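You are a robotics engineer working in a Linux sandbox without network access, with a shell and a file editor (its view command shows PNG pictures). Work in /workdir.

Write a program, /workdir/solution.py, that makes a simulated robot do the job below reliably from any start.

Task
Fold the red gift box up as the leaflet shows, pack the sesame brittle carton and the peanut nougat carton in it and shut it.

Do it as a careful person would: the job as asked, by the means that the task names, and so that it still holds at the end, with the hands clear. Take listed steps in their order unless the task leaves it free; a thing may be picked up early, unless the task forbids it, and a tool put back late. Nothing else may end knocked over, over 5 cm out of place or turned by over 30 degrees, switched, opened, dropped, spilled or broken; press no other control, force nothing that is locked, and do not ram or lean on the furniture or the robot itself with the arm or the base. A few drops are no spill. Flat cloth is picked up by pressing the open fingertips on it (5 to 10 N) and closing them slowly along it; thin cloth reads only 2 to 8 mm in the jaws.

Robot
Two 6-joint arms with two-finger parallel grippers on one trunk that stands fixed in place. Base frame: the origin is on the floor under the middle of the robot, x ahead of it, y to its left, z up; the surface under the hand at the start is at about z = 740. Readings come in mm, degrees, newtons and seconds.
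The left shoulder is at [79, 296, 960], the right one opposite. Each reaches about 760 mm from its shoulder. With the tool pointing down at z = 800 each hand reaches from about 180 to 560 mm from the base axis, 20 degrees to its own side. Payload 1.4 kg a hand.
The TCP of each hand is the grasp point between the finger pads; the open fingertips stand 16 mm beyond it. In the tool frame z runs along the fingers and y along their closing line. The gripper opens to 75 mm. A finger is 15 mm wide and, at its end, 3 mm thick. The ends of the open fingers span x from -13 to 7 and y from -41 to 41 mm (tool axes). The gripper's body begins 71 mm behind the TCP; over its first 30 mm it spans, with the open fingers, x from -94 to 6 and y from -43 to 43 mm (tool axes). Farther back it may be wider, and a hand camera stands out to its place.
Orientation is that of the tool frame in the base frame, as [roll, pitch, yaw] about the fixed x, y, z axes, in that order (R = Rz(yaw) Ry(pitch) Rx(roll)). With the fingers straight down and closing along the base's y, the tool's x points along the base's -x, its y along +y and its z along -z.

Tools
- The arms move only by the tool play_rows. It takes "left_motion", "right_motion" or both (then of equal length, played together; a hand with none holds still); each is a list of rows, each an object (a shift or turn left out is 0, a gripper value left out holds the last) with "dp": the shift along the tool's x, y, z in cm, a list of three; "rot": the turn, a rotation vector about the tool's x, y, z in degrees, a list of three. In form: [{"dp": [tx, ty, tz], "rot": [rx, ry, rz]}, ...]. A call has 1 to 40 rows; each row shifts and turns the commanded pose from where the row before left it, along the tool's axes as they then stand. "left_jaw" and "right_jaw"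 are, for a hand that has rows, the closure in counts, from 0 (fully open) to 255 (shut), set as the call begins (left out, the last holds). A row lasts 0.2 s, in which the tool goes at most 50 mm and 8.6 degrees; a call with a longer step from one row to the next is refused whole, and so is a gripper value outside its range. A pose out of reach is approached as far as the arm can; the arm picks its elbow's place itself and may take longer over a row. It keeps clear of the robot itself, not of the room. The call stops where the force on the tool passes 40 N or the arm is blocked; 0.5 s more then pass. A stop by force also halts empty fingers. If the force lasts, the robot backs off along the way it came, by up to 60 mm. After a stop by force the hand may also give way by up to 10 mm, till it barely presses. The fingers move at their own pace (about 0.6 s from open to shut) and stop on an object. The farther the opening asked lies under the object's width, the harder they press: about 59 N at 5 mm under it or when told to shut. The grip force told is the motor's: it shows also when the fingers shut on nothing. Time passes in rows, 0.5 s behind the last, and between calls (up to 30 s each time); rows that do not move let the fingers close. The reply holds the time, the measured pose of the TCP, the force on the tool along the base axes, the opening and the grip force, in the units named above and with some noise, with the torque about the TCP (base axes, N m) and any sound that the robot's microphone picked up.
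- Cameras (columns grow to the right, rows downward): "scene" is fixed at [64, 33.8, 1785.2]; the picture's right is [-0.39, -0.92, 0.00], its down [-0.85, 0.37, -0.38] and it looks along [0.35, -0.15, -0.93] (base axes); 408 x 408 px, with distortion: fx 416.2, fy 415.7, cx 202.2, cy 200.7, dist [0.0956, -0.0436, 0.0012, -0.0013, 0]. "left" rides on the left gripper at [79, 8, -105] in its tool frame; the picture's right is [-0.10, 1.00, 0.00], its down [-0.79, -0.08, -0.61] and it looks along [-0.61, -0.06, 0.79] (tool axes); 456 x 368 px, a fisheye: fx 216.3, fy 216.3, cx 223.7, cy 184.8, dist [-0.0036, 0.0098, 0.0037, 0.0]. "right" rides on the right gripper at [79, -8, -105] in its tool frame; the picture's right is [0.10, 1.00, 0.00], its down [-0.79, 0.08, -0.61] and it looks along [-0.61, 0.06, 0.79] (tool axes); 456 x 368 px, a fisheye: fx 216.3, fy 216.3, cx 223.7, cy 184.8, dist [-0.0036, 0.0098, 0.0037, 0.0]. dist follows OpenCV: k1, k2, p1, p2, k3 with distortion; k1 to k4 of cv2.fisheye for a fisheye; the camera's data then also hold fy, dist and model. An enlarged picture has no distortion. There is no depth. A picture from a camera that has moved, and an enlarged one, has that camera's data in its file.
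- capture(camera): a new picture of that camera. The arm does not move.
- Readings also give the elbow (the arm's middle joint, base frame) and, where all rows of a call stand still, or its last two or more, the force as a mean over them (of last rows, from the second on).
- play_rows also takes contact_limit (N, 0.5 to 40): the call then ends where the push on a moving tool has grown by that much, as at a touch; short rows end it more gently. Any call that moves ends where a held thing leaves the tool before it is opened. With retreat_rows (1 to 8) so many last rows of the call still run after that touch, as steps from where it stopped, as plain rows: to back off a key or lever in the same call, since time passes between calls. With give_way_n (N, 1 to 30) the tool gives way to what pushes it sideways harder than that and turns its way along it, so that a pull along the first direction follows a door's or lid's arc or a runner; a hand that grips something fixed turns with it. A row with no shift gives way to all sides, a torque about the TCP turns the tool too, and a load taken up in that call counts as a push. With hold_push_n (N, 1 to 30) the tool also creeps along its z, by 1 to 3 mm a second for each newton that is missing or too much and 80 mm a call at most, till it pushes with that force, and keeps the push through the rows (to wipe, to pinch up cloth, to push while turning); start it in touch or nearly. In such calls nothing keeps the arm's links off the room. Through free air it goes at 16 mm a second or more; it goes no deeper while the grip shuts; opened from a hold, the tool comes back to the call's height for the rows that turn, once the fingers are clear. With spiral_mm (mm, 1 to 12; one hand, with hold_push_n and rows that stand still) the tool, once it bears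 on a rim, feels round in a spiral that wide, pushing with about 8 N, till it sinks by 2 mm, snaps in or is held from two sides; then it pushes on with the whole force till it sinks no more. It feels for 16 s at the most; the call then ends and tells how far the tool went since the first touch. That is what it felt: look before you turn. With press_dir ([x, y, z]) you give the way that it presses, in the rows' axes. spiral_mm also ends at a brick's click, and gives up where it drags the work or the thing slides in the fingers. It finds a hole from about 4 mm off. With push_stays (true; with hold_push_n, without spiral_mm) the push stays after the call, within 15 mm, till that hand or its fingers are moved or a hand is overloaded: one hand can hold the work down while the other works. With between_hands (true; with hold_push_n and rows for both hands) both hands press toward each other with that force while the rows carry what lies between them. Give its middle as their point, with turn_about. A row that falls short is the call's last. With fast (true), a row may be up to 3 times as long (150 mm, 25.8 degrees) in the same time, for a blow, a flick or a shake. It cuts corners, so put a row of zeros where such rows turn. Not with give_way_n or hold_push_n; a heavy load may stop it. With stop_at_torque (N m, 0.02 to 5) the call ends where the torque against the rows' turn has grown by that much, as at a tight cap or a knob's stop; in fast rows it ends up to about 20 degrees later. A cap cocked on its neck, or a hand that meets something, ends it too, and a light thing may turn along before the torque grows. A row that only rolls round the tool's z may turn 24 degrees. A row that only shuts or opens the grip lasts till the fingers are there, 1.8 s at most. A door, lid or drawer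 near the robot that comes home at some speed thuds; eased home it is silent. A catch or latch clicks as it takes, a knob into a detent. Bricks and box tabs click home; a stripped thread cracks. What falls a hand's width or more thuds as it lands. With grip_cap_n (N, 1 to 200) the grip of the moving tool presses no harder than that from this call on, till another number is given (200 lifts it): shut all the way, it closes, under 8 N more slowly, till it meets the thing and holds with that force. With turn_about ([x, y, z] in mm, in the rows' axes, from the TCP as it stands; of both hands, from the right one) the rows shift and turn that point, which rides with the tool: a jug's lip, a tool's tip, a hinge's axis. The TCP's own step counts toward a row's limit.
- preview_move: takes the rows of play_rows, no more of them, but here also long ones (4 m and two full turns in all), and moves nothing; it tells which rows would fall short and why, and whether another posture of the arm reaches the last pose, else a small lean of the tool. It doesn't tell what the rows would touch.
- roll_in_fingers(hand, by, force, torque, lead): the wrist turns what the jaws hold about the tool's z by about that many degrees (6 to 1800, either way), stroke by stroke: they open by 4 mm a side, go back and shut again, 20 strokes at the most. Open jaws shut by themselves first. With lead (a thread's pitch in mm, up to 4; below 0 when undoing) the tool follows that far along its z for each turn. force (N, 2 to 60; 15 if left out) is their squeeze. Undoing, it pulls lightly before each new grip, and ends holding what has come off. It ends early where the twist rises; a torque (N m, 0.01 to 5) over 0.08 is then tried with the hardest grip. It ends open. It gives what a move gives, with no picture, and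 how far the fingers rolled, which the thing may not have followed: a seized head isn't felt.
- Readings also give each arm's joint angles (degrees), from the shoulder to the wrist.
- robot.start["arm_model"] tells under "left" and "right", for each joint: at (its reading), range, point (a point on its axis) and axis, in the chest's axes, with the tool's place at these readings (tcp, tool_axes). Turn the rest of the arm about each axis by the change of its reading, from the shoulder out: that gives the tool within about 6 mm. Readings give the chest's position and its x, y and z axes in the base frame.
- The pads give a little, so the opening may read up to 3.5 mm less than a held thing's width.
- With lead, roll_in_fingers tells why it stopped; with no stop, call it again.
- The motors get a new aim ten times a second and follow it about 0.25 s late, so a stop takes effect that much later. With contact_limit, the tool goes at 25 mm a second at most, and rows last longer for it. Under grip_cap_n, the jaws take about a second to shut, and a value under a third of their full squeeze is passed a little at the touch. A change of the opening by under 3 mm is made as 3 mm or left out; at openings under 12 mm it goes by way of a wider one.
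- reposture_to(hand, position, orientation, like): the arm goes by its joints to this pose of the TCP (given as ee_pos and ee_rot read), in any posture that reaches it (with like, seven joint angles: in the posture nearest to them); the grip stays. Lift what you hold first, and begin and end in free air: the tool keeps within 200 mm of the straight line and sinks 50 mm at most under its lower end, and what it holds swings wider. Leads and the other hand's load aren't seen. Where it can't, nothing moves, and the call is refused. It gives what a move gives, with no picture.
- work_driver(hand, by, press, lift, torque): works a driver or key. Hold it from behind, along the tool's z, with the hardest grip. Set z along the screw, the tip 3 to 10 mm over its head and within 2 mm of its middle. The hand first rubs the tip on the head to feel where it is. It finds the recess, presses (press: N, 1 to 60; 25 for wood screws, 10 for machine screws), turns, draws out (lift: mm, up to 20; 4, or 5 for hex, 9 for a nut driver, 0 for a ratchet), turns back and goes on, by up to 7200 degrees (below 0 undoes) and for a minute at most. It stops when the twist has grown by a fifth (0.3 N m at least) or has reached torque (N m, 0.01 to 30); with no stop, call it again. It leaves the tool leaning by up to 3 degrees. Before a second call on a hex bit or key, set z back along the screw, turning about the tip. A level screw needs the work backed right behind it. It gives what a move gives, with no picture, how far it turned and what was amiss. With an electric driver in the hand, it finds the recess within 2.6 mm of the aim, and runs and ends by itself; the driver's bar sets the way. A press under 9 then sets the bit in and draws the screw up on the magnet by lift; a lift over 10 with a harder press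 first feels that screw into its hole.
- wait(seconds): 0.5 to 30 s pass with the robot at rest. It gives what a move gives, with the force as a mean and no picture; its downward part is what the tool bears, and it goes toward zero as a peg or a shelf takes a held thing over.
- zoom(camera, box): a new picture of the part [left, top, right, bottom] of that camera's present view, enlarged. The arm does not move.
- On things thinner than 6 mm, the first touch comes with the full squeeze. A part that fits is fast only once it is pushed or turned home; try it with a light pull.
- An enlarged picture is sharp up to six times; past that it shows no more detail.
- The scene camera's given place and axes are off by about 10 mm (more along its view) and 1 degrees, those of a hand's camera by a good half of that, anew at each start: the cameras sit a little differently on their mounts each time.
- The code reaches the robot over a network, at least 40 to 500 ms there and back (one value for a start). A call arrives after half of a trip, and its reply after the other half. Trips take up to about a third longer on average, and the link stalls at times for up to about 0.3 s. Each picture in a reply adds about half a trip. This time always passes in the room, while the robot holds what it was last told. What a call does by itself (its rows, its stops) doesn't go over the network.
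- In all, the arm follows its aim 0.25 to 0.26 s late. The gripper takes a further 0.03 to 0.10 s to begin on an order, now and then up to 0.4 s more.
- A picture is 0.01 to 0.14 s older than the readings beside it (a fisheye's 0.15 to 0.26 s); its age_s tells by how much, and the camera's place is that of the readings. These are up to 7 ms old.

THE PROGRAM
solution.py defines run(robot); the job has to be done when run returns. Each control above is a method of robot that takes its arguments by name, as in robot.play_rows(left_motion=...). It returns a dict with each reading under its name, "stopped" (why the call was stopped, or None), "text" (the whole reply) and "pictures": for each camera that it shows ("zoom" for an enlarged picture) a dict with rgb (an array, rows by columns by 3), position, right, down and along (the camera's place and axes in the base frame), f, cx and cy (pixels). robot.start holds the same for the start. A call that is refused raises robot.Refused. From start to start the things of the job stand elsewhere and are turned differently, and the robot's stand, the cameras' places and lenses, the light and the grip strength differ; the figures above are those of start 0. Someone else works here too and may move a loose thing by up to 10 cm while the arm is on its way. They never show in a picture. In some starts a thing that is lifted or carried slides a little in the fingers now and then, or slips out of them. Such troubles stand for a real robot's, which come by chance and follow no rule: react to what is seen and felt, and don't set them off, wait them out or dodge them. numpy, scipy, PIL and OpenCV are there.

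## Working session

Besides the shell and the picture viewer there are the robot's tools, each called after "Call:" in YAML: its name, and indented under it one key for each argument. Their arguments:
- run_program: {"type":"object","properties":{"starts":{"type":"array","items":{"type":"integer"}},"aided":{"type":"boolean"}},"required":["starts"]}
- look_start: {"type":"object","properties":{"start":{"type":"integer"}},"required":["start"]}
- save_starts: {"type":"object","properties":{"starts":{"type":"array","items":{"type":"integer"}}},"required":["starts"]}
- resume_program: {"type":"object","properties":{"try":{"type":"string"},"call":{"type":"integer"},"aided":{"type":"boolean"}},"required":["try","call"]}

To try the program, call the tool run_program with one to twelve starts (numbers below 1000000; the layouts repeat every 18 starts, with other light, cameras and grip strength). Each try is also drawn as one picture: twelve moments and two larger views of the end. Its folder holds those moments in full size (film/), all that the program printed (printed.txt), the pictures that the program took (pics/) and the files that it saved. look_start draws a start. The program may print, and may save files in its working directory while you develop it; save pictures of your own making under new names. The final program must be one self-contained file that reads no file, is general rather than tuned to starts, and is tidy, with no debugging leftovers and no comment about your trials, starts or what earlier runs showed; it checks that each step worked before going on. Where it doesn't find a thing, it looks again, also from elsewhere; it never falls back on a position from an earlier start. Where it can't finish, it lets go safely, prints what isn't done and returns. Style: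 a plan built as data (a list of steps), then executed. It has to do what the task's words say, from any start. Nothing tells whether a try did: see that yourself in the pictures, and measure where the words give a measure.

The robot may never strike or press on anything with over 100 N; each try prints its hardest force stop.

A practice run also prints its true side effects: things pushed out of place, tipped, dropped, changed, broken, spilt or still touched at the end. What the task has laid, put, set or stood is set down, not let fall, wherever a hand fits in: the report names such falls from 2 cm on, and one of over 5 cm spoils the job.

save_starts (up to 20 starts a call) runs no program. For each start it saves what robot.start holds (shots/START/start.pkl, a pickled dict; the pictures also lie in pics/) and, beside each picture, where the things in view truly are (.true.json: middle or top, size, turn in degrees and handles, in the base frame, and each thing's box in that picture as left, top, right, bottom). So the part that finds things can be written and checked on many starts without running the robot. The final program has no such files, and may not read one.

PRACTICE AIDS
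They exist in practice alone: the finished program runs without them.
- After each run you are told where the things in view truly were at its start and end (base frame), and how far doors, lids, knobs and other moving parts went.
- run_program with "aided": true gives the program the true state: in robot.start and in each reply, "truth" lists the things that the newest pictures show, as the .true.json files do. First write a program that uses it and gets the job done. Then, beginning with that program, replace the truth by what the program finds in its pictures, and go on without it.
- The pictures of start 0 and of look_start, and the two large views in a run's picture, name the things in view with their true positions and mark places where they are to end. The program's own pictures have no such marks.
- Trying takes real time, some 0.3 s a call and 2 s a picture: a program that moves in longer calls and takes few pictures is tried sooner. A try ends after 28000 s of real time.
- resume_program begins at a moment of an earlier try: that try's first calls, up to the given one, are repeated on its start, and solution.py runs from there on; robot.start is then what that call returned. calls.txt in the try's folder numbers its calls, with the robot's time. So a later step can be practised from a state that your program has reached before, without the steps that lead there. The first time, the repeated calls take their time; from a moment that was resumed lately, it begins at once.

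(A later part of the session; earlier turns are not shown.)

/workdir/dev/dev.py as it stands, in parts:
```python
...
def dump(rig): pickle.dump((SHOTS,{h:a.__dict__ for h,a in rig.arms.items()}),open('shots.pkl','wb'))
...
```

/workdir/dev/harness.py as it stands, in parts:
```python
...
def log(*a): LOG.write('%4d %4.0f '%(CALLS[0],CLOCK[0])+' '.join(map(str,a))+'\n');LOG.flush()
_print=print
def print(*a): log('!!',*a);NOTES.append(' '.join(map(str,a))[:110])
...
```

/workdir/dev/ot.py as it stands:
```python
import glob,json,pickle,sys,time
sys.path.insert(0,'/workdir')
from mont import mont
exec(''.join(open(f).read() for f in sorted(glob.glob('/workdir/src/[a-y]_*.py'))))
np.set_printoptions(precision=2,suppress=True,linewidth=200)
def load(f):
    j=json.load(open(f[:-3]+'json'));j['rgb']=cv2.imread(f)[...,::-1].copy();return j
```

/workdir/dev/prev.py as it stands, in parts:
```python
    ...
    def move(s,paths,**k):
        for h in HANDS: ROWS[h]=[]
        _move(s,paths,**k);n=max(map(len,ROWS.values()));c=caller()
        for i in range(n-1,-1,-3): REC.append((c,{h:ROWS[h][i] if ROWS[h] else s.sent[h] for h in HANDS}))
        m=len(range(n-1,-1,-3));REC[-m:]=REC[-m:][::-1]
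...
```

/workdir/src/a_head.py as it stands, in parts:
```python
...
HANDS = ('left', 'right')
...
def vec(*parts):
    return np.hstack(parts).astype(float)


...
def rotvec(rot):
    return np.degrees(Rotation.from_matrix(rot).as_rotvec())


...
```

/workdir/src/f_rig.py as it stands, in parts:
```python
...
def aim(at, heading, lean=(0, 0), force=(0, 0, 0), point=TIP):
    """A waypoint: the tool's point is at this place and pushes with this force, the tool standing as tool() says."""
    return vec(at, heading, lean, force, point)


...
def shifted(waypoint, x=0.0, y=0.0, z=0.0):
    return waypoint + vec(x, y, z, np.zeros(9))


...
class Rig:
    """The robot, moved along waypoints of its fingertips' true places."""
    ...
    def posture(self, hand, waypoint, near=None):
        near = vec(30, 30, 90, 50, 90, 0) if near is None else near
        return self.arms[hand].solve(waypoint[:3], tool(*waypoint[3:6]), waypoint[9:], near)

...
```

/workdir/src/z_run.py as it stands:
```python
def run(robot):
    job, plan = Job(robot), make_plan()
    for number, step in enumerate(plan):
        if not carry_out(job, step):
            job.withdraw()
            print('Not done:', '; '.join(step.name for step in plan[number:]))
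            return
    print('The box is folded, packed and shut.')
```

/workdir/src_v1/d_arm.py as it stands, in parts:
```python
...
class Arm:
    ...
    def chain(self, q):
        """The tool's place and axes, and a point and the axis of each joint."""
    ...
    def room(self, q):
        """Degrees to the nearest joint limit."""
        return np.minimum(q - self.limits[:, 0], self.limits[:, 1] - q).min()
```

```bash
cd /workdir && cat src/g_find.py; cat build.py dev/harness.py
```

```text
# ---------------------------------------------------------------- finding things

CARTON = np.array([112.0, 40.0, 18.0])
CARTONS = ('sesame brittle', 'peanut nougat')


def climb(score, start, steps, rounds):
    """The best value near start, and where it is, found in ever shorter steps along each variable."""
    best, at, steps = score(start), start, vec(steps)
    for _ in range(rounds):
        for _ in range(8):
            before = best
            for step in np.diag(steps)[steps > 0]:
                for trial in (at + step, at - step):
                    value = score(trial)
                    if value > best:
                        best, at = value, trial
                        break
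            if best == before:
                break
        steps = steps / 2
    return best, at


def placed(rings, pose):
    rot, shift = turn(UP, pose[2]), vec(pose[:2], TABLE)
    return [points @ rot.T + shift for points in rings]


class Silhouette:
    """How well outlines, put at a pose [x, y, yaw] on the table, cover a thing's colour in some shots."""

    def __init__(self, shots, thing):
        self.shots = [(shot, shot.evidence(thing)) for shot in shots]

    def sums(self, rings, pose):
        rings = placed(rings, pose)
        return np.sum([shot.covered(evidence, rings) for shot, evidence in self.shots], 0)

    def score(self, rings, pose):
        return self.sums(rings, pose)[0]

    def best_pose(self, rings, poses, keep, steps):
        """Climbs from the best few of these poses."""
        poses = sorted(poses, key=lambda pose: -self.score(rings, pose))[:keep]
        return max((climb(lambda pose: self.score(rings, pose), vec(pose), steps, 4) for pose in poses),
                   key=lambda found: found[0])


def seek_box(shots, shape, around, reach, yaws):
    """The pose, within reach of a place and near one of the yaws, at which this shape covers the most red."""
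    offsets = np.linspace(-reach, reach, 5)
    poses = [(around[0] + x, around[1] + y, yaw) for x in offsets for y in offsets for yaw in yaws]
    return Silhouette(shots, 'box').best_pose(shape.rings(), poses, 6, (reach / 5, reach / 5, 8))[1]


def match_box(belief, shots, drift):
    """Brings the believed box onto the red in these shots; returns the share of its outline that then fits."""
    belief.put_in_room(shots)
    silhouette = Silhouette(shots, 'box')
    expected = belief.mean[belief.BLANK].copy()
    spread = vec(drift, drift, drift / 2.5, np.sqrt(np.diag(belief.cov)[belief.ANGLES]))
    doubtful = np.flatnonzero(spread[3:] > 4) + 3

    def score(state):
        surprise = np.log1p(((state - expected) / spread) ** 2).sum()
        return silhouette.score(Shape(state[3:]).rings(), state[:3]) - 40 * surprise

    steps = np.zeros(len(expected))
    steps[:3], steps[doubtful] = (6, 6, 3), 8
    state = climb(score, expected, steps, 2)[1]
    for i in doubtful:
        state = max((state + change * np.eye(len(state))[i] for change in range(-96, 49, 8)), key=score)
    belief.mean[belief.BLANK] = climb(score, state, steps, 4)[1]
    belief.loosen(max(drift, np.linalg.norm(belief.pose - expected[:3]) / 3))
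    return np.mean([belief.fit(shot) for shot in shots])


class Table:
    """A map of the table top: where it is, where it is free, and from where to where it is clear ahead."""
    CELL = 4.0
    CORNER = np.array([40.0, -400.0])

    def __init__(self, shots):
        cells = np.moveaxis(np.indices((185, 235)), 0, -1)
        points = np.dstack([self.CORNER + cells * self.CELL, np.full(cells.shape[:2], TABLE)])
        bare, other = np.zeros((2, *cells.shape[:2]), 'u1')
        for shot in shots:
            pixels, colours = shot.project(points), shot.colours
            bare |= shot.shows(pixels) & sample((colours['table'] | colours['box']).astype('u1'), pixels)
            other |= shot.shows(pixels) & sample(colours['other'].astype('u1'), pixels)
        bare = cv2.morphologyEx(cv2.morphologyEx(bare, cv2.MORPH_OPEN, np.ones((3, 3))), cv2.MORPH_CLOSE, np.ones((3, 3)))
        self.top = cv2.morphologyEx(bare, cv2.MORPH_CLOSE, np.ones((19, 19)))
        self.free = bare & (1 - other)
        x, ahead = points[:, 0, 0], np.abs(points[0, :, 1]) < 140
        self.front = np.median(x[np.argmax(self.top[:, ahead], 0)])
        blocked = (bare[:, ahead] == 0) & (x > self.front + 330)[:, None] | (x == x[-1])[:, None]
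        self.back = np.percentile(x[np.argmax(blocked, 0)], 65)

    def read(self, layer, points):
        """A layer's values at these points of the room; 0 off the map."""
        cells = np.round((points[..., :2] - self.CORNER) / self.CELL).astype(int)
        nearest = np.clip(cells, 0, np.subtract(layer.shape, 1))
        return layer[nearest[..., 0], nearest[..., 1]] * (cells == nearest).all(-1)

    def layer(self, rings):
        """The cells within these outlines."""
        layer = np.zeros_like(self.free)
        for points in rings:
            cells = (points[:, :2] - self.CORNER) / self.CELL
            cv2.fillPoly(layer, [np.round(cells[:, ::-1] * 8).astype('i4')], 1, shift=3)
        return layer

    def clearance(self, taken):
        """How far each cell is from the nearest one that is taken."""
        return cv2.distanceTransform((taken == 0).astype('u1'), cv2.DIST_L2, 5) * self.CELL


def cuboid(size):
    """The outlines of the top and the sides of a block that stands on the table."""
    foot = np.array([[1, 1, 0], [-1, 1, 0], [-1, -1, 0], [1, -1, 0]]) * size / 2
    top = foot + size * UP
    return [ring(top, 40)] + [ring(np.array([foot[i - 1], foot[i], top[i], top[i - 1]]), 40) for i in range(4)]


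def seek_carton(shots, name, table):
    """The pose [x, y, yaw] of a carton and its size as it lies, or None."""
    poses = []
    for shot in shots:
        mask = cv2.morphologyEx(shot.colours[name].astype('u1'), cv2.MORPH_CLOSE, np.ones((3, 3)))
        _, labels, stats, _ = cv2.connectedComponentsWithStats(cv2.erode(mask, np.ones((3, 3))))
        for label in np.argsort(-stats[1:, cv2.CC_STAT_AREA])[:6] + 1:
            points = shot.on_level(np.argwhere(labels == label)[:, ::-1], TABLE + 14)[:, :2]
            if len(points) > 40 and table.read(table.top, points).mean() > 0.7:
                along = np.linalg.eigh(np.cov(points.T))[1][:, 1]
                poses.append(vec(points.mean(0), np.degrees(np.arctan2(along[1], along[0]))))
    if not poses:
        return None
    silhouette = Silhouette(shots, name)
    flat, on_edge = CARTON, CARTON[[0, 2, 1]]
    score, pose = silhouette.best_pose(cuboid(flat), poses, 3, (8, 8, 8))
    other_score, other_pose = silhouette.best_pose(cuboid(on_edge), [pose], 1, (8, 8, 8))
    pose, size = (other_pose, on_edge) if other_score > 1.05 * score else (pose, flat)
    score, pixels = silhouette.sums(cuboid(size), pose)
    return (pose, size) if score > max(0.45 * pixels, 150) else None


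import sys,glob,base64,zlib,pickle,argparse
a=argparse.ArgumentParser();a.add_argument('mode');a.add_argument('--ck');a.add_argument('--until',type=int,default=99);a.add_argument('--peek',default='');a.add_argument('--extra');a=a.parse_args()
s=''.join(open(f).read() for f in sorted(glob.glob('/workdir/src/[a-y]_*.py')))
if a.mode=='final': s+=open('/workdir/src/z_run.py').read()
else:
    ck=None
    if a.ck:
        r,k=a.ck.split(':');f=glob.glob('/workdir/runs/%s*/ck_%02d.pkl'%(r,int(k)))[0];ck=open(f,'rb').read();print('resume',f.split('/')[-2],'call',pickle.loads(ck)['calls'])
    s+='UNTIL=%d;PEEK=%r\nSTATE=%r\n'%(a.until,[p for p in a.peek.split(',') if p],ck and base64.b64encode(zlib.compress(ck)))
    s+=open('/workdir/dev/harness.py').read()
    if a.extra: s+=open('/workdir/dev/%s.py'%a.extra).read()
compile(s,'solution.py','exec');open('/workdir/solution.py','w').write(s)
import pickle,base64,zlib,time,traceback,sys
np.set_printoptions(precision=1,suppress=True,linewidth=200)
TRUTH={};FRESH=set();CALLS=[0];LOOKS=[];LOG=open('log.txt','w');CLOCK=[0];NOTES=[]
def log(*a): LOG.write('%4d %4.0f '%(CALLS[0],CLOCK[0])+' '.join(map(str,a))+'\n');LOG.flush()
_print=print
def print(*a): log('!!',*a);NOTES.append(' '.join(map(str,a))[:110])
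def tname(n): return n.replace('red gift box ','').replace(' wall top',' top').replace(' wall','').replace('lid wing','wing').replace(' flap','').replace(' carton','')
def note(r):
    for t in r.get('truth',[]): TRUTH[tname(t['name'])]=t;FRESH.add(tname(t['name']))
def caller():
    f=sys._getframe(2);o=[]
    while f:
        if f.f_code.co_name not in('go','move','<dictcomp>','<listcomp>','call','jaws','shot','carry_out','run','both','look','hlook') and 'self' in f.f_locals and isinstance(f.f_locals['self'],Bench): o.append('%s:%d'%(f.f_code.co_name,f.f_lineno))
        f=f.f_back
    return '<'.join(o[:2])
_call=Rig.call
def call(self,control,**kw):
    r=_call(self,control,**kw);CALLS[0]+=1;CLOCK[0]=r.get('clock',CLOCK[0])
    if control=='play_rows': FRESH.clear()
    note(r)
    if control=='play_rows':
        extra=[l[:160] for l in r['text'].split('\n') if l and not l.startswith(('left_','right_','clock','chest','left joints','right joints','stops so far'))]
        s=''
        for h in HANDS:
            if h+'_motion' in kw:
                w=self.present(h);R=turn(UP,self.belief.yaw);d=self.felt(h)*[1 if h=='right' else -1,1,1]-self.belief.to_box(w[:3])
                s+=' %s%s d%s F%s o%.1f'%(h[0],self.belief.to_box(w[:3]).round().astype(int),d.round().astype(int),(vec(r[h+'_force'])@R).round().astype(int),r[h+'_opening'])
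        log('  mv',caller(),s,r['stopped'] or '',extra or '')
        if PEEK and any(p in caller() for p in PEEK):
            r2=_call(self,'capture',camera='scene');CALLS[0]+=1;note(r2);log('     peek',tangles(),tbox())
    return r
Rig.call=call
def short(n): return ''.join(w[0] for w in n.split()) if ' ' in n else n
def tangles(): return ' '.join(short(n)+'=%.0f'%TRUTH[n]['now'] for n in FOLDS if n in FRESH and abs(TRUTH[n]['now'])>0.7 and abs(TRUTH[n]['now']-90)>2.6)
def tbox():
    t=TRUTH.get('red gift box');return '' if 'red gift box' not in FRESH else '(%d %d %d%s)'%(*t['centre'][:2],t['yaw'],' tilt %d'%t['tilt'] if t['tilt'] else '')
def cmp(b):
    o=[]
    for n in FOLDS:
        a=b.angle(n);t=TRUTH[n]['now'] if n in FRESH else None
        if (t is not None and abs(t-a)>3) or(abs(a)>2 and abs(a-90)>3): o.append(short(n)+'=%.0f'%a+('' if t is None else '/%.0f'%t)+('*' if t is not None and abs(t-a)>5 else ''))
    return ' '.join(o)
_shot=Rig.shot
def shot(self,camera,box=None):
    s=_shot(self,camera,box);s.call=CALLS[0];return s
Rig.shot=shot
def meta(s): return dict(call=s.call,camera=s.camera,mount=s.mount,play=s.play,q=s.q,lead=s.lead)
_match=match_box
def match_box(belief,shots,drift):
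    rec=dict(mean=belief.mean.copy(),cov=belief.cov.copy(),drift=drift,shots=[meta(s) for s in shots],truth={n:TRUTH[n] for n in FRESH})
    share=_match(belief,shots,drift);LOOKS.append(rec);rec['after']=belief.mean.copy()
    log('  look',caller(),''.join(s.camera[0] for s in shots),'%.2f'%share,belief.pose,tbox(),cmp(belief));return share
_seek=seek_carton
def seek_carton(shots,name,table):
    r=_seek(shots,name,table);t=TRUTH.get(name) if name in FRESH or len(shots)>2 else None
    log('  carton',caller(),name[:6],len(shots),r and(r[0],r[1][2]),t and(t['centre'],t['yaw'],t['tilt']));return r
def flat(o): return {k:v for k,v in o.__dict__.items() if k not in('rig','belief','arms','robot','go','table')}
def checkpoint(job,k):
    rig=job.rig;d=flat(rig);d['reading']={k:v for k,v in rig.reading.items() if k not in('pictures','truth')}
    pickle.dump(dict(step=k,calls=CALLS[0],rig=d,belief=flat(rig.belief),arms={h:flat(a) for h,a in rig.arms.items()},job=flat(job),table=job.table.__dict__),open('ck_%02d.pkl'%k,'wb'))
def restore(robot):
    d=pickle.loads(zlib.decompress(base64.b64decode(STATE)))
    rig=Rig.__new__(Rig);rig.__dict__.update(d['rig']);rig.robot=robot;rig.arms={}
    for h in HANDS: a=rig.arms[h]=Arm.__new__(Arm);a.__dict__.update(d['arms'][h])
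    b=rig.belief=Belief.__new__(Belief);b.__dict__.update(d['belief']);b.arms=rig.arms
    for h in HANDS: rig.arms[h].error=b.mean[b.ARM[h]]
    job=Job.__new__(Job);job.__dict__.update(d['job']);job.rig,job.belief,job.go=rig,b,rig.go
    job.table=Table.__new__(Table);job.table.__dict__.update(d['table']);CALLS[0]=d['calls'];note(robot.start)
    return job,d['step']
def run(robot):
    note(robot.start);job,k0=restore(robot) if STATE else(Job(robot),0);plan=make_plan();k=k0;ok=True;t0=time.time()
    try:
        for k in range(k0,min(len(plan),UNTIL)):
            step=plan[k];log('STEP',k,step.name);n=[0]
            def counted(job,act=step.action):
                n[0]+=1
                if n[0]>1: NOTES.append('again %d'%k);log('!! again',step.name)
                return act(job)
            ok=carry_out(job,step._replace(action=counted))
            if not ok: job.withdraw();break
            checkpoint(job,k+1)
            if k==0: log('table',job.table.front,job.table.back,job.work_place());cv2.imwrite('map.png',np.dstack([job.table.free*255]*2+[job.table.top*255])[::-1,::-1])
            if step.name in globals().get('AFTER',{}): AFTER[step.name](job)
    except Exception: ok=False;log(traceback.format_exc());NOTES.append(traceback.format_exc()[-300:])
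    pickle.dump((LOOKS,{h:a.__dict__ for h,a in job.rig.arms.items()}),open('looks.pkl','wb'))
    log('END',ok,k);_print('OK' if ok else 'FAILED','step',k,'t=%.0f real=%.0f'%(CLOCK[0],time.time()-t0),' | '.join(NOTES)[:700])
```

```bash
cd /workdir && awk '/BOX 350/,0' runs/057_start3/log.txt | cut -c1-900; echo; awk '/BOX 320/,/BOX 350/' runs/057_start3/log.txt | sed 's/\[.*\]//' | cut -c1-330
```

```text
   1    2 BOX 350 0 -90
   1    2    lift the front wall ['prise:1466<lift_front_wall:1479', 'prise:1470<lift_front_wall:1479', 'prise:1474<lift_front_wall:1479', 'unpin:1430<lift_front_wall:1480'] left hand would fall short: row 5, 6, 7, 8, 9, 10, 11, 12, 13 (row 5: the arm would meet the other arm; short by 15.0 mm and 2.0 degrees; another posture of the arm reaches the last pose)
   1    2    lift a wing ['lift_wing:1485', 'prise:1455<lift_wing:1486', 'prise:1465<lift_wing:1486', 'prise:1466<lift_wing:1486', 'prise:1470<lift_wing:1486', 'prise:1474<lift_wing:1486'] right hand would fall short: row 10, 11 (row 10: the arm would meet the other arm; short by 35.0 mm and 4.0 degrees; another posture of the arm reaches the last pose)
   1    2    raise the front wall ['pin:1426<raise_front_wall:1534', 'pin:1427<raise_front_wall:1534', 'raise_front_wall:1536', 'raise_front_wall:1537'] right hand would fall short: row 10, 11, 12, 13 (row 10: the arm would meet the robot's body; short by 27.0 mm and 5.0 degrees; another posture of the arm reaches the last pose)
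   1    2 BOX 400 0 -90
   1    2    lift the front wall ['prise:1466<lift_front_wall:1479', 'prise:1470<lift_front_wall:1479', 'prise:1474<lift_front_wall:1479', 'unpin:1430<lift_front_wall:1480'] left hand would fall short: row 4, 5, 6, 7, 8, 9, 10, 11, 12, 13 (row 4: the arm would meet the other arm; short by 8.0 mm and 1.0 degrees; another posture of the arm reaches the last pose)
   1    2    lift a wing ['lift_wing:1485', 'prise:1455<lift_wing:1486', 'prise:1465<lift_wing:1486', 'prise:1466<lift_wing:1486', 'prise:1470<lift_wing:1486', 'prise:1474<lift_wing:1486'] right hand would fall short: row 9, 10, 11 (row 9: the arm would meet the other arm; short by 13.0 mm and 2.0 degrees; another posture of the arm reaches the last pose)
   1    2 pack the peanut nougat carton SETBACK the left hand cannot reach [577. 237. 781. 180. -14.  -0.]

   1    2 BOX 320 0 -90
   1    2    lift the front wall  degrees about the base axes)
   1    2    lift the front wall  degrees about the base axes)
   1    2    lift the front wall  left hand would fall short: row 1, 2, 3 (row 1: the arm would meet the robot's body; short by 8.0 mm and 2.0 degrees; another posture of the arm reaches the last pose)
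   1    2    lift a wing  right hand would fall short: row 10, 11 (row 10: the arm would meet the other arm; short by 21.0 mm and 2.0 degrees; another posture of the arm reaches the last pose)
   1    2    raise the back wall  right hand would fall short: row 7 (row 7: the arm would meet the robot's body; short by 7.0 mm and 1.0 degrees; another posture of the arm reaches the last pose)
   1    2    raise the front wall  degrees about the base axes)
   1    2    raise the front wall  right hand would fall short: row 8, 9, 10 (row 8: the arm would meet the robot's body; short by 29.0 mm and 1.0 degrees; another posture of the arm reaches the last pose)
   1    2    fold the right back ear in  right hand would fall short: row 4, 5, 6, 7, 8 (row 4: the arm would meet the robot's body; short by 11.0 mm and 0.0 degrees; another posture of the arm reaches the last pose)
   1    2    fold the left back ear in  left hand would fall short: row 4, 5, 6, 7, 8 (row 4: the arm would meet the robot's body; short by 9.0 mm and 0.0 degrees; another posture of the arm reaches the last pose)
   1    2    raise the right side wall  right hand would fall short: row 11 (row 11: the arm would meet the robot's body; short by 7.0 mm and 0.0 degrees; another posture of the arm reaches the last pose)
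   1    2    raise the left side wall  left hand would fall short: row 11 (row 11: the arm would meet the robot's body; short by 4.0 mm and 0.0 degrees; another posture of the arm reaches the last pose)
   1    2    roll the left inner wall in  degrees about the base axes)
   1    2    roll the left inner wall in  left hand would fall short: row 1, 2 (row 1: the arm would meet the robot's body; short by 8.0 mm and 1.0 degrees; another posture of the arm reaches the last pose)
   1    2    roll the right inner wall in  degrees about the base axes)
   1    2    roll the right inner wall in  right hand would fall short: row 1, 2 (row 1: the arm would meet the robot's body; short by 6.0 mm and 1.0 degrees; another posture of the arm reaches the last pose)
   1    2 BOX 350 0 -90
```

```bash
cd /workdir && grep -v "^.*  mv " runs/056_start0/log.txt | cut -c1-200 | tail -40; grep -n "prise\|pin" runs/056_start0/log.txt | cut -c1-230 | head -40
```

```text
  36   62   look  lr 0.99 [415.2 -42.2 233.5] (400 -45 -127) 
  36   62 table 252.0 724.0 [377.   0. -90.]
  36   62 STEP 1 lay the blank square before the robot
  38   62   look arrange:1341<lay_out:1420 lr 0.99 [415.3 -42.2 233.5] (400 -45 -127) 
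  41   69   look drag:1368<arrange:1343 lr 0.95 [415.3 -43.6 233.5] (400 -45 -127) 
  48   84   look arrange:1346<lay_out:1420 lr 1.00 [383.7 -39.3 265.5] (369 -41 -95) 
  50   84   look arrange:1341<lay_out:1420 lr 1.00 [383.5 -39.5 265.5] (369 -41 -95) 
  53   91   look drag:1368<arrange:1343 lr 1.00 [383.7 -40.5 265.4] (369 -41 -95) 
  60  105   look arrange:1346<lay_out:1420 lr 0.99 [379.9  -8.4 269.3] (366 -10 -91) 
  62  105   look arrange:1341<lay_out:1420 lr 0.99 [380.1  -8.4 269.3] (366 -10 -91) 
  65  112   look drag:1368<arrange:1343 lr 1.00 [381.1  -8.6 269.3] (366 -10 -91) 
  66  115 !! lay the blank square before the robot: a move fell short (stopped in row 2 (left hand): the force on the tool passed its limit at 40 N (the readings are from after the stop); the commande
  74  129   look find_box:1150 lr 0.99 [379.8  -8.3 269.3] (366 -10 -91) 
  74  129 !! again lay the blank square before the robot
  76  129   look arrange:1341<lay_out:1420 lr 0.99 [379.9  -8.4 269.3] (366 -10 -91) 
  79  136   look drag:1368<arrange:1343 lr 1.00 [380.8  -9.  269.3] (366 -10 -91) 
  86  149   look arrange:1346<lay_out:1420 lr 1.00 [377.6  -2.  269.7] (364 -3 -90) 
  89  157   look learn_arms:1112<lay_out:1421 l 1.00 [378.2  -2.  269.7] (364 -3 -90) 
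  91  161   look learn_arms:1112<lay_out:1421 l 1.00 [377.9  -2.1 269.7] (364 -3 -90) 
  93  168   look learn_arms:1112<lay_out:1421 l 0.99 [378.9  -2.4 269.7] (364 -3 -90) 
  95  172   look learn_arms:1112<lay_out:1421 l 1.00 [378.6  -3.6 269.7] (364 -3 -90) 
 100  180   look learn_arms:1112<lay_out:1421 r 1.00 [378.3  -3.5 269.7] (364 -3 -90) 
 102  184   look learn_arms:1112<lay_out:1421 r 1.00 [377.7  -0.9 269.7] (364 -3 -90) 
 104  190   look learn_arms:1112<lay_out:1421 r 1.00 [377.6  -1.8 269.7] (364 -3 -90) 
 106  195   look learn_arms:1112<lay_out:1421 r 1.00 [377.7  -1.6 269.7] (364 -3 -90) 
 112  202   look  lr 0.99 [377.7  -2.4 269.7] (364 -3 -90) 
 112  202 STEP 2 lift the front wall
 116  212   look check_unmoved:1141<prise:1456 l 0.94 [378.5  -3.4 269.7] (364 -3 -90) 
 118  217 !! lift the front wall: a move fell short (stopped in row 11 (right hand): the force on the tool passed its limit at 40 N (the readings are from after the stop); the commanded pose is now th
 126  230   look find_box:1150 lr 1.00 [378.9  -1.7 269.3] (365 -3 -91) 
 126  230 !! again lift the front wall
 130  240   look check_unmoved:1141<prise:1456 l 0.97 [380.5  -2.8 269.3] (366 -2 -91) 
 138  257   look  lr 1.00 [380.2  -1.  269.1] (367 -2 -91) 
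 138  257 !! again lift the front wall
 142  268   look check_unmoved:1141<prise:1456 l 0.96 [381.5  -2.1 269. ] (367 -1 -91) 
 150  285   look  lr 0.99 [381.7  -0.1 268.9] (368 -1 -91) 
 150  285 !! again lift the front wall
 154  295   look check_unmoved:1141<prise:1456 l 0.97 [384.   -0.1 269. ] (369 0 -91) 
 162  312   look  lr 0.99 [383.8   1.3 268.9] (370 1 -91) 
 162  312 END False 2
91: 113  206   mv pin:1426<lift_front_wall:1478  r[ 5 60 11] d[1 1 4] F[ 1 -3  1] o74.8  
92: 114  210   mv pin:1427<lift_front_wall:1478  r[ 1 60  3] d[ 5 -2  0] F[ 2  2 22] o74.8  
93: 115  212   mv prise:1455<lift_front_wall:1479  l[-26 -92  48] d[-3 -1 -3] F[-1  0  0] o30.0  
94: 116  212   look check_unmoved:1141<prise:1456 l 0.94 [378.5  -3.4 269.7] (364 -3 -90) 
95: 117  214   mv prise:1465<lift_front_wall:1479  l[ -26 -100   12] d[-2 -1 -3] F[-1  0  3] o30.0  
96: 118  217   mv prise:1466<lift_front_wall:1479  l[-26 -96   3] d[-2 -3  3] F[0 1 1] o30.0 stopped in row 11 (right hand): the force on the tool passed its limit at 40 N (the readings are from after the stop); the commanded pose
106: 127  234   mv pin:1426<lift_front_wall:1478  r[ 5 60 11] d[ 5 -6 -3] F[ 2 -3  2] o74.8  
107: 128  238   mv pin:1427<lift_front_wall:1478  r[ 1 60  3] d[ 9 -8 -2] F[ 3 -1 26] o74.8  
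108: 129  240   mv prise:1455<lift_front_wall:1479  l[-26 -92  48] d[-1  3 -1] F[-2 -1  1] o30.4  
109: 130  240   look check_unmoved:1141<prise:1456 l 0.97 [380.5  -2.8 269.3] (366 -2 -91) 
110: 131  242   mv prise:1465<lift_front_wall:1479  l[ -26 -100   12] d[-1  4 -1] F[-1  1  2] o30.4  
111: 132  246   mv prise:1466<lift_front_wall:1479  l[-26 -96   3] d[0 4 3] F[ -2 -13   4] o31.2  
112: 133  247   mv prise:1470<lift_front_wall:1479  l[-26 -93  23] d[15 60 29] F[ 0  0 -1] o30.4  
113: 134  250   mv prise:1474<lift_front_wall:1479  l[ -26 -105   73] d[0 4 1] F[ 0  1 -3] o30.4  
114: 135  254   mv unpin:1430<lift_front_wall:1480  r[38 60 74] d[ 3 -4 -4] F[-1  2 -1] o74.8  
118: 139  261   mv pin:1426<lift_front_wall:1478  r[ 5 60 11] d[ 6 -6 -4] F[ 2 -3  0] o74.8  
119: 140  265   mv pin:1427<lift_front_wall:1478  r[ 1 60  3] d[ 9 -8 -1] F[ 3 -2 24] o74.8  
120: 141  268   mv prise:1455<lift_front_wall:1479  l[-26 -92  48] d[-1  3  0] F[-3 -1  1] o29.8  
121: 142  268   look check_unmoved:1141<prise:1456 l 0.96 [381.5  -2.1 269. ] (367 -1 -91) 
122: 143  270   mv prise:1465<lift_front_wall:1479  l[ -26 -100   12] d[-2  4 -1] F[-2  0  1] o29.8  
123: 144  273   mv prise:1466<lift_front_wall:1479  l[-26 -96   3] d[-1  4  3] F[ -3 -12   3] o30.6  
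124: 145  275   mv prise:1470<lift_front_wall:1479  l[-26 -93  23] d[18 63 31] F[ 1  1 -1] o29.8  
125: 146  278   mv prise:1474<lift_front_wall:1479  l[ -26 -105   73] d[0 5 1] F[ 2  1 -3] o29.8  
126: 147  282   mv unpin:1430<lift_front_wall:1480  r[38 60 74] d[ 3 -3 -3] F[-2  3  0] o74.8  
130: 151  289   mv pin:1426<lift_front_wall:1478  r[ 5 60 11] d[ 5 -6 -2] F[ 2 -2  1] o74.8  
131: 152  293   mv pin:1427<lift_front_wall:1478  r[ 1 60  3] d[ 9 -8 -2] F[ 3  0 24] o74.8  
132: 153  295   mv prise:1455<lift_front_wall:1479  l[-26 -92  48] d[-1  3 -1] F[-2 -2  1] o30.0  
133: 154  295   look check_unmoved:1141<prise:1456 l 0.97 [384.   -0.1 269. ] (369 0 -91) 
134: 155  297   mv prise:1465<lift_front_wall:1479  l[ -26 -100   12] d[-1  4  0] F[ 0 -1  2] o30.0  
135: 156  300   mv prise:1466<lift_front_wall:1479  l[-26 -96   3] d[-1  4  3] F[ -2 -13   4] o31.0  
136: 157  302   mv prise:1470<lift_front_wall:1479  l[-26 -93  23] d[18 63 30] F[ 2  1 -1] o30.0  
137: 158  305   mv prise:1474<lift_front_wall:1479  l[ -26 -105   73] d[ 0  4 -1] F[-1  0 -1] o30.0  
138: 159  309   mv unpin:1430<lift_front_wall:1480  r[38 60 74] d[ 3 -4 -4] F[-2  5 -1] o74.8  
```

```bash
cd /workdir && python3 - <<'E'
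import json,glob
for s in range(18):
    f=glob.glob(f'shots/{s}/pics/*scene*.true.json')[0]
    T=json.load(open(f));T=T if isinstance(T,list) else T.get('things',T)
    o=[]
    for t in T:
        n=t['name']
        if n.startswith('red gift box ') : continue
        c=t.get('centre') or t.get('top') or t.get('middle')
        o.append('%s %s %s y%d'%(n[:9],[round(v) for v in c],[round(v) for v in t.get('size',[])] if 'leaf' in n or 'table' in n else '',t.get('yaw',0)))
    print(s,' | '.join(o))
E
cat dev/dry.py dev/dry2.sh
```

```text
0 red gift  [400, -45, 741]  y-127 | sesame br [547, 163, 749]  y-32 | peanut no [327, 317, 749]  y-29 | price tic [386, -440, 768]  y-90 | catch cup [335, -548, 757]  y-82 | wheel hou [465, -540, 783]  y-96 | ticket re [385, -440, 749]  y-90 | dispenser [433, -680, 790]  y-90 | green lea [372, 440, 742]  y0 | green rou [492, 418, 746]  y-90
1 red gift  [292, -57, 741]  y-81 | sesame br [280, 253, 749]  y-171 | peanut no [453, 182, 749]  y-118 | green rou [392, 368, 746]  y-90 | green fla [391, 412, 745]  y-90
2 red gift  [433, -195, 741]  y-114 | sesame br [371, 37, 749]  y-6 | peanut no [554, 164, 749]  y149 | purple le [422, 400, 742]  y0 | green lea [422, 290, 742]  y0
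3 red gift  [336, -95, 741]  y-116 | sesame br [476, 72, 750]  y-6 | peanut no [455, 179, 749]  y102 | green rou [392, 368, 746]  y-90 | green fla [391, 412, 745]  y-90
4 red gift  [332, -115, 741]  y-51 | sesame br [277, 189, 749]  y70 | peanut no [383, 208, 749]  y114 | purple fl [391, 472, 745]  y-90 | purple le [272, 450, 742]  y0 | purple ro [392, 428, 746]  y-90 | green fla [391, 362, 745]  y-90 | green lea [272, 340, 742]  y0
5 red gift  [349, -107, 741]  y-79 | sesame br [383, 131, 750]  y-133 | peanut no [559, 123, 749]  y86 | purple le [372, 450, 742]  y0 | purple fl [491, 472, 745]  y-90 | purple ro [492, 428, 746]  y-90 | green lea [372, 340, 742]  y0
6 red gift  [289, -189, 741]  y-97 | sesame br [291, 102, 749]  y45 | peanut no [467, 106, 749]  y11 | purple le [322, 400, 742]  y0 | green lea [322, 290, 742]  y0 | purple fl [441, 422, 745]  y-90 | purple ro [442, 378, 746]  y-90 | green fla [441, 312, 745]  y-90
7 red gift  [437, -29, 741]  y131 | sesame br [384, 239, 749]  y-18 | peanut no [538, 170, 749]  y22
8 red gift  [258, -35, 741]  y-94 | sesame br [262, 158, 751]  y-119 | peanut no [420, 107, 749]  y-178 | green rou [392, 318, 746]  y-90 | green fla [391, 362, 745]  y-90
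9 red gift  [355, -129, 741]  y-98 | sesame br [377, 206, 749]  y6 | peanut no [438, 36, 751]  y150
10 red gift  [435, -26, 741]  y158 | sesame br [254, 164, 749]  y-81 | peanut no [499, 225, 749]  y158 | purple le [322, 500, 742]  y0
11 red gift  [559, -168, 741]  y150 | sesame br [372, 223, 749]  y133 | peanut no [377, -1, 749]  y29 | green lea [422, 340, 742]  y0
12 red gift  [405, -19, 741]  y-76 | sesame br [329, 228, 749]  y-170 | peanut no [376, 350, 749]  y-132 | price tic [386, -440, 768]  y-90 | ticket re [385, -440, 749]  y-90 | wheel hou [465, -540, 783]  y-96 | catch cup [335, -548, 757]  y-82 | green lea [372, 440, 742]  y0 | green rou [492, 418, 746]  y-90 | green fla [491, 462, 745]  y-90 | dispenser [433, -680, 790]  y-90
13 red gift  [319, -81, 741]  y-74 | sesame br [369, 101, 750]  y148 | peanut no [555, 172, 749]  y89 | purple le [322, 450, 742]  y0
14 red gift  [423, 9, 741]  y-83 | sesame br [407, 272, 749]  y161 | peanut no [515, 231, 749]  y-90 | price tic [436, -440, 768]  y-90 | ticket re [435, -440, 749]  y-90 | catch cup [385, -549, 757]  y-82 | wheel hou [515, -540, 783]  y-96 | green lea [422, 440, 742]  y0 | dispenser [483, -680, 790]  y-90
15 red gift  [343, -192, 741]  y-88 | sesame br [295, 74, 749]  y-57 | peanut no [427, 17, 749]  y129 | purple le [322, 350, 742]  y0 | purple fl [441, 372, 745]  y-90 | purple ro [442, 328, 746]  y-90
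16 red gift  [307, -94, 741]  y-55 | sesame br [457, 134, 750]  y-90 | peanut no [363, 185, 749]  y-85 | green rou [392, 368, 746]  y-90
17 red gift  [289, -119, 741]  y-109 | sesame br [324, 192, 749]  y-29 | peanut no [545, 104, 749]  y67 | purple le [322, 400, 742]  y0 | purple fl [441, 422, 745]  y-90 | purple ro [442, 378, 746]  y-90
exec(open('/workdir/dev/ot.py').read());exec(open('/workdir/dev/clear.py').read())
class Fake:
    start=pickle.load(open('/workdir/shots/14/start.pkl','rb'))
    class Refused(Exception): pass
LOG=[];OP={h:75 for h in HANDS};TH=[1.5]
def call(self,control,**k):
    for h in HANDS:
        if h+'_jaw' in k: OP[h]=max(TH[0],75*(1-k[h+'_jaw']/255))
        self.reading[h+'_opening']=OP[h];self.reading[h+'_grip_force']=50
    self.reading['text']='click';self.reading['stopped']=None;return self.reading
Rig.call=call
_j=Rig.joints
Rig.joints=lambda s,h:s.planned[h] if h in s.planned else _j(s,h)
_row=Rig.row;ROWS={h:[] for h in HANDS}
def row(s,h,w):
    r=_row(s,h,w);ROWS[h].append(s.planned[h].copy())
    if np.linalg.norm(r['dp'])>5 or np.linalg.norm(r['rot'])>8.6: print('   LONG ROW',h,np.round(w[:6]),np.linalg.norm(r['dp']),np.linalg.norm(r['rot']))
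    return r
Rig.row=row
_move=Rig.move
def move(s,paths,**k):
    for h in HANDS: ROWS[h]=[]
    _move(s,paths,**k);n=max(map(len,ROWS.values()));f=sys._getframe(1)
    while f.f_code.co_name in('go','both','carry','jaws','<dictcomp>','attempt'): f=f.f_back
    for i in range(n): LOG.append(('%s:%d'%(f.f_code.co_name,f.f_lineno),{h:(ROWS[h][i] if ROWS[h] else s.planned[h],OP[h]) for h in HANDS},list(paths)))
Rig.move=move
def look(s,hands=HANDS,drift=2,expect=None):
    for f,a in(expect or {}).items(): s.belief.assume(f,a,1)
    s.moved=0;return [None]
Job.look=look;Rig.shot=lambda *a:None;Rig.learn_fingers=lambda *a:2;Belief.put_in_room=lambda *a:None
def dry(x,y,yaw,only=None,lim=6):
    job=Job(Fake);b=job.belief;g=job.rig;print('=== box',x,y,yaw)
    for h in HANDS: g.arms[h].error[:]=0
    b.mean[b.BOX]=x,y,yaw;job.watch();C={CARTONS[0]:vec(x+200,y+175,0),CARTONS[1]:vec(x+200,y+240,0)}
    job.cartons={n:(p,CARTON) for n,p in C.items()};globals()['seek_carton']=lambda s,n,t:(C[n],CARTON)
    def fc(n,shots=()): job.cartons[n]=(vec(x,y,0),CARTON)
    job.find_carton=fc;job.arrange=lambda *a:None
    for st in make_plan()[1:]:
        LOG.clear();S0=b.shape;TH[0]=38 if 'pack' in st.name else 1.5
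        try: ex=st.action(job);job.watch();job.look(expect=ex)
        except Setback as e: print(st.name,'SETBACK',e);job.watch();continue
        if only and not any(o in st.name for o in only): continue
        S1=b.shape;W={}
        def put(k,v,tag):
            if v<W.get(k,(lim,))[0]: W[k]=(v,tag)
        for tag,Q,moving in LOG[::2]:
            Cl={h:cloud(g.arms[h],*Q[h],h) for h in HANDS};d=hand_gap(Cl['left'],Cl['right']);put('hands %s-%s'%d[1:],d[0]-12,tag)
            for h in moving:
                q=Q[h][0];L=g.arms[h].limits;r=np.minimum(q-L[:,0],L[:,1]-q);put(h[0]+' J%d'%(1+r.argmin()),r.min(),tag)
                A,B=box_gaps(Cl[h],b,S0,lim),box_gaps(Cl[h],b,S1,lim)
                for k in A:
                    if k in B: put(h[0]+' %s/%s'%k,max(A[k],B[k]),tag)
        print(st.name,len(LOG),'|','; '.join('%s=%.0f@%s'%(k,*v) for k,v in W.items()),flush=True)
if __name__=='__main__':
    for a in sys.argv[1].split('/'): dry(*map(float,a.split(',')),only=sys.argv[2:])
python3 dev/dry.py $1 "${@:2}" | sed -E 's/(; )?[lr] (tip|finger)\/[a-z ]+=-?[0-9]+@[a-z_]+:[0-9]+//g' | grep -v '| $'
```

View /workdir/shots/3/pics/000_scene.png

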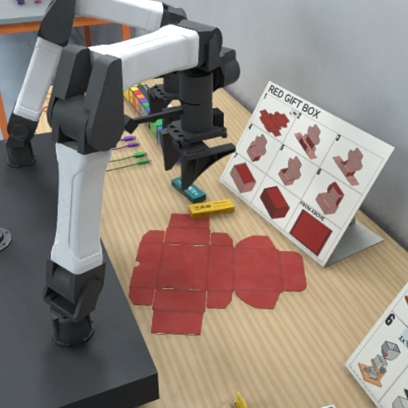

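```bash
cd /workdir && cat dev/clear.py dev/ot.py; cat > dev/probe.py <<'E'

import re
def run(robot):
    rig=Rig(robot);rig.move({h:[aim((340,s*330,950),180)] for h,s in zip(HANDS,(1,-1))},rest=2)
    rng=np.random.default_rng(1);OUT=[];t0=time.time()
    for a in rig.arms.values(): a.error[:]=0
    def rows(h,P):
        P=[rig.sent[h]]+P
        return [{'dp':((q[0]-p[0])@p[1]/10).tolist(),'rot':rotvec(p[1].T@q[1]).tolist()} for p,q in zip(P,P[1:])]
    def track(h,w,step,n):
        Q=[];q=None
        for i in range(n):
            q=rig.posture(h,shifted(w,*step*i),q)
            if q is None or rig.arms[h].room(q)<2: break
            Q.append(q)
        return Q
    def ask(kind,Q):
        n=min(map(len,Q.values()))
        if n<8: return 0
        try: t=robot.preview_move(**{h+'_motion':rows(h,[rig.arms[h].chain(q)[:2] for q in Q[h][:n]]) for h in Q})['text']
        except robot.Refused as e: log('refused',e);return 0
        OUT.append((kind,{h:np.array(Q[h][:n]) for h in Q},t));return 1
    n=0
    while n<350:
        lean=rng.uniform([-50,-50],[15,25])
        if np.linalg.norm(lean)>58: continue
        w=aim((rng.uniform(330,400)-2.2*lean[0]*0.8,rng.uniform(-200,50),rng.uniform(745,900)),rng.uniform(120,320),lean)
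        n+=ask('body',{'right':track('right',w,vec(-6,0,0),40)})
    n=0
    while n<500:
        Q={}
        for h,s in zip(HANDS,(1,-1)):
            lean=rng.uniform([-35,-5],[15,40])*[1,s]
            w=aim((rng.uniform(290,480),s*rng.uniform(100,130),745+rng.uniform(0,1)**2*130),180+s*rng.uniform(-130,30),lean)
            Q[h]=track(h,w,vec(0,-s*4,0),40)
        n+=ask('arms',Q)
    pickle.dump((OUT,{h:a.__dict__ for h,a in rig.arms.items()}),open('probe.pkl','wb'));_print('done',time.time()-t0)
E
python3 build.py dev --extra probe
```

```text
from scipy.spatial import cKDTree
def _seg(a,b,gap=7):
    a,b=vec(a),vec(b);return np.linspace(a,b,max(2,int(np.linalg.norm(b-a)/gap)+1))
_PROF=[(6.5,-62),(6.5,16),(-4,16),(-14,2),(-30,-18),(-48,-34),(-65,-43),(-90,-50),(-94,-62)]
_FP=np.vstack([_seg(a,b,5) for a,b in zip(_PROF[:-1],_PROF[1:])]+[_seg((-20,-10),(-20,-60)),_seg((-50,-40),(-50,-60))])
_FT=np.interp(-_FP[:,1],[-16,0,15,35,55,70],[3,5.5,8,15,23,24])
_PLATE=np.vstack([_seg((x,-43,z),(x,43,z),10) for x in(-94,-60,-25,7) for z in(-62,-95)]+[_seg((-94,y,z),(7,y,z),10) for y in(-43,43) for z in(-62,-95)])
def cloud(arm,q,opening,hand):
    p,R,P,Z=arm.true_chain(q);parts={}
    f=np.vstack([np.c_[_FP[:,0],s*(opening/2+t),_FP[:,1]] for s in(-1,1) for t in(0*_FT,_FT)])
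    parts['tip']=(f[f[:,2]>-10]@R.T+p,0);parts['finger']=(f[f[:,2]<=-10]@R.T+p,0);parts['plate']=(_PLATE@R.T+p,0)
    parts['body']=(_seg((-44,0,-110),(-44,0,-190),12)@R.T+p,29);parts['stalk']=(_seg((-10,0,-123),(70,0,-121),8)@R.T+p,5)
    parts['cam']=(vec(85,8 if hand=='left' else -8,-121)[None]@R.T+p,20)
    c=p+R@vec(-44,0,-166);d=unit(P[4]-c);up=unit(P[3]-c+d*25)
    parts['j5']=(np.array([c+d*50+up*5,c+d*64+up*5]),38);parts['j4']=(P[3][None],42);parts['fore']=(_seg(P[3]+unit(P[2]-P[3])*40,P[2],20),42)
    return parts
def hand_gap(A,B):
    best=(1e9,)
    for n,(P,r) in A.items():
        for m,(Q,s) in B.items():
            d=np.sqrt(((P[:,None]-Q[None])**2).sum(-1).min())-r-s
            if d<best[0]: best=(d,n,m)
    return best
def box_gaps(parts,b,shape=None,lim=12):
    shape=shape or b.shape;out={}
    for n,(P,r) in parts.items():
        X=b.to_box(P)
        if n!='tip' and X[:,2].min()-r<lim: out[n,'table']=X[:,2].min()-r
        for name,O,R,t in zip(NAMES,OUTLINES,shape.rot,shape.shift):
            if abs(R[2,2]-1)<1e-3 and abs(t[2])<1: continue
            x=(X-t)@R;E=np.roll(O,-1,0)-O;N=unit(np.c_[E[:,1],-E[:,0]])
            side=np.maximum(0,(x[:,:2]@N.T-(O*N).sum(1)).max(1));d=np.hypot(side,x[:,2]-.8).min()-r-.8
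            if d<lim: out[n,name]=d
    return out
import glob,json,pickle,sys,time
sys.path.insert(0,'/workdir')
from mont import mont
exec(''.join(open(f).read() for f in sorted(glob.glob('/workdir/src/[a-y]_*.py'))))
np.set_printoptions(precision=2,suppress=True,linewidth=200)
def load(f):
    j=json.load(open(f[:-3]+'json'));j['rgb']=cv2.imread(f)[...,::-1].copy();return j
```

Call:
run_program:
  starts: [3]
  aided: true

```text
start 3: the program ran to its end; ended at 210 s after 851 calls; force stops 0; side effects: none; picture: runs/058_start3/film.png
truly, at the start (base frame, mm): red gift box middle [336.0, -95.0, 741.0], turned -116.0 degrees; sesame brittle carton middle [476.0, 72.0, 750.0], turned -6.0 degrees; red gift box inside top [339.0, -97.0, 742.0], turned -116.0 degrees; peanut nougat carton middle [455.0, 179.0, 749.0], turned 102.0 degrees; red gift box left inner wall middle [410.0, 57.0, 741.0], turned to -0.0 degrees (shut 90.0, open 0.0); red gift box left wall top middle [396.0, 30.0, 741.0], turned to -0.0 degrees (shut 90.0, open 0.0); green round plug middle [392.0, 368.0, 746.0], turned -90.0 degrees; red gift box left front ear middle [306.0, 30.0, 741.0], turned to -0.0 degrees (shut 90.0, open 0.0); red gift box left outer wall middle [383.0, 1.0, 741.0], turned to 0.0 degrees (shut 90.0, open 0.0); red gift box right outer wall middle [289.0, -192.0, 741.0], turned to -0.0 degrees (shut 90.0, open 0.0); red gift box right wall top middle [275.0, -220.0, 741.0], turned to -0.0 degrees (shut 90.0, open 0.0); red gift box right front ear middle [219.0, -149.0, 741.0], turned to -0.0 degrees (shut 90.0, open 0.0); red gift box front wall middle [262.0, -59.0, 741.0], turned to -0.0 degrees (shut 90.0, open 0.0); red gift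 box right back ear middle [365.0, -220.0, 741.0], turned to 0.0 degrees (shut 90.0, open 0.0); green flat plug middle [391.0, 412.0, 745.0], turned -90.0 degrees; red gift box back wall middle [410.0, -131.0, 741.0], turned to 0.0 degrees (shut 90.0, open 0.0)
truly, at the end (base frame, mm): red gift box middle [336.0, -95.0, 741.0], turned -116.0 degrees; sesame brittle carton middle [476.0, 72.0, 750.0], turned -6.0 degrees; red gift box inside top [339.0, -97.0, 742.0], turned -116.0 degrees; peanut nougat carton middle [455.0, 179.0, 749.0], turned 102.0 degrees; green round plug middle [392.0, 368.0, 746.0], turned -90.0 degrees; green flat plug middle [391.0, 412.0, 745.0], turned -90.0 degrees; green lead middle [272.0, 390.0, 742.0]; red gift box right back ear middle [365.0, -220.0, 741.0], turned to 0.0 degrees (shut 90.0, open 0.0); red gift box right inner wall middle [261.0, -248.0, 741.0], turned to -0.0 degrees (shut 90.0, open 0.0); red gift box right lid wing middle [444.0, -250.0, 741.0], turned to 0.0 degrees (shut 90.0, open 0.0); price ticket middle [286.0, -490.0, 768.0], turned -90.0 degrees; red gift box right wall top middle [275.0, -220.0, 741.0], turned to -0.0 degrees (shut 90.0, open 0.0); red gift box right outer wall middle [289.0, -192.0, 741.0], turned to -0.0 degrees (shut 90.0, open 0.0); purple round plug middle [392.0, 478.0, 746.0], turned -90.0 degrees; ticket rest middle [285.0, -490.0, 749.0], turned -90.0 degrees; purple lead middle [272.0, 500.0, 742.0]
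truly, parts that move: red gift box left inner wall turns from 90 (shut) to 0 (open) degrees: -0 at the start, -0 to -0 on the way, -0 at the end; red gift box left wall top turns from 90 (shut) to 0 (open) degrees: -0 at the start, -0 to -0 on the way, -0 at the end; red gift box left front ear turns from 90 (shut) to 0 (open) degrees: -0 at the start, -0 to -0 on the way, -0 at the end; red gift box left outer wall turns from 90 (shut) to 0 (open) degrees: 0 at the start, 0 to 0 on the way, 0 at the end; red gift box right outer wall turns from 90 (shut) to 0 (open) degrees: -0 at the start, -0 to -0 on the way, -0 at the end; red gift box right wall top turns from 90 (shut) to 0 (open) degrees: -0 at the start, -0 to -0 on the way, -0 at the end; red gift box right front ear turns from 90 (shut) to 0 (open) degrees: -0 at the start, -0 to -0 on the way, -0 at the end; red gift box front wall turns from 90 (shut) to 0 (open) degrees: -0 at the start, -0 to -0 on the way, -0 at the end
done 399.2445833683014
```

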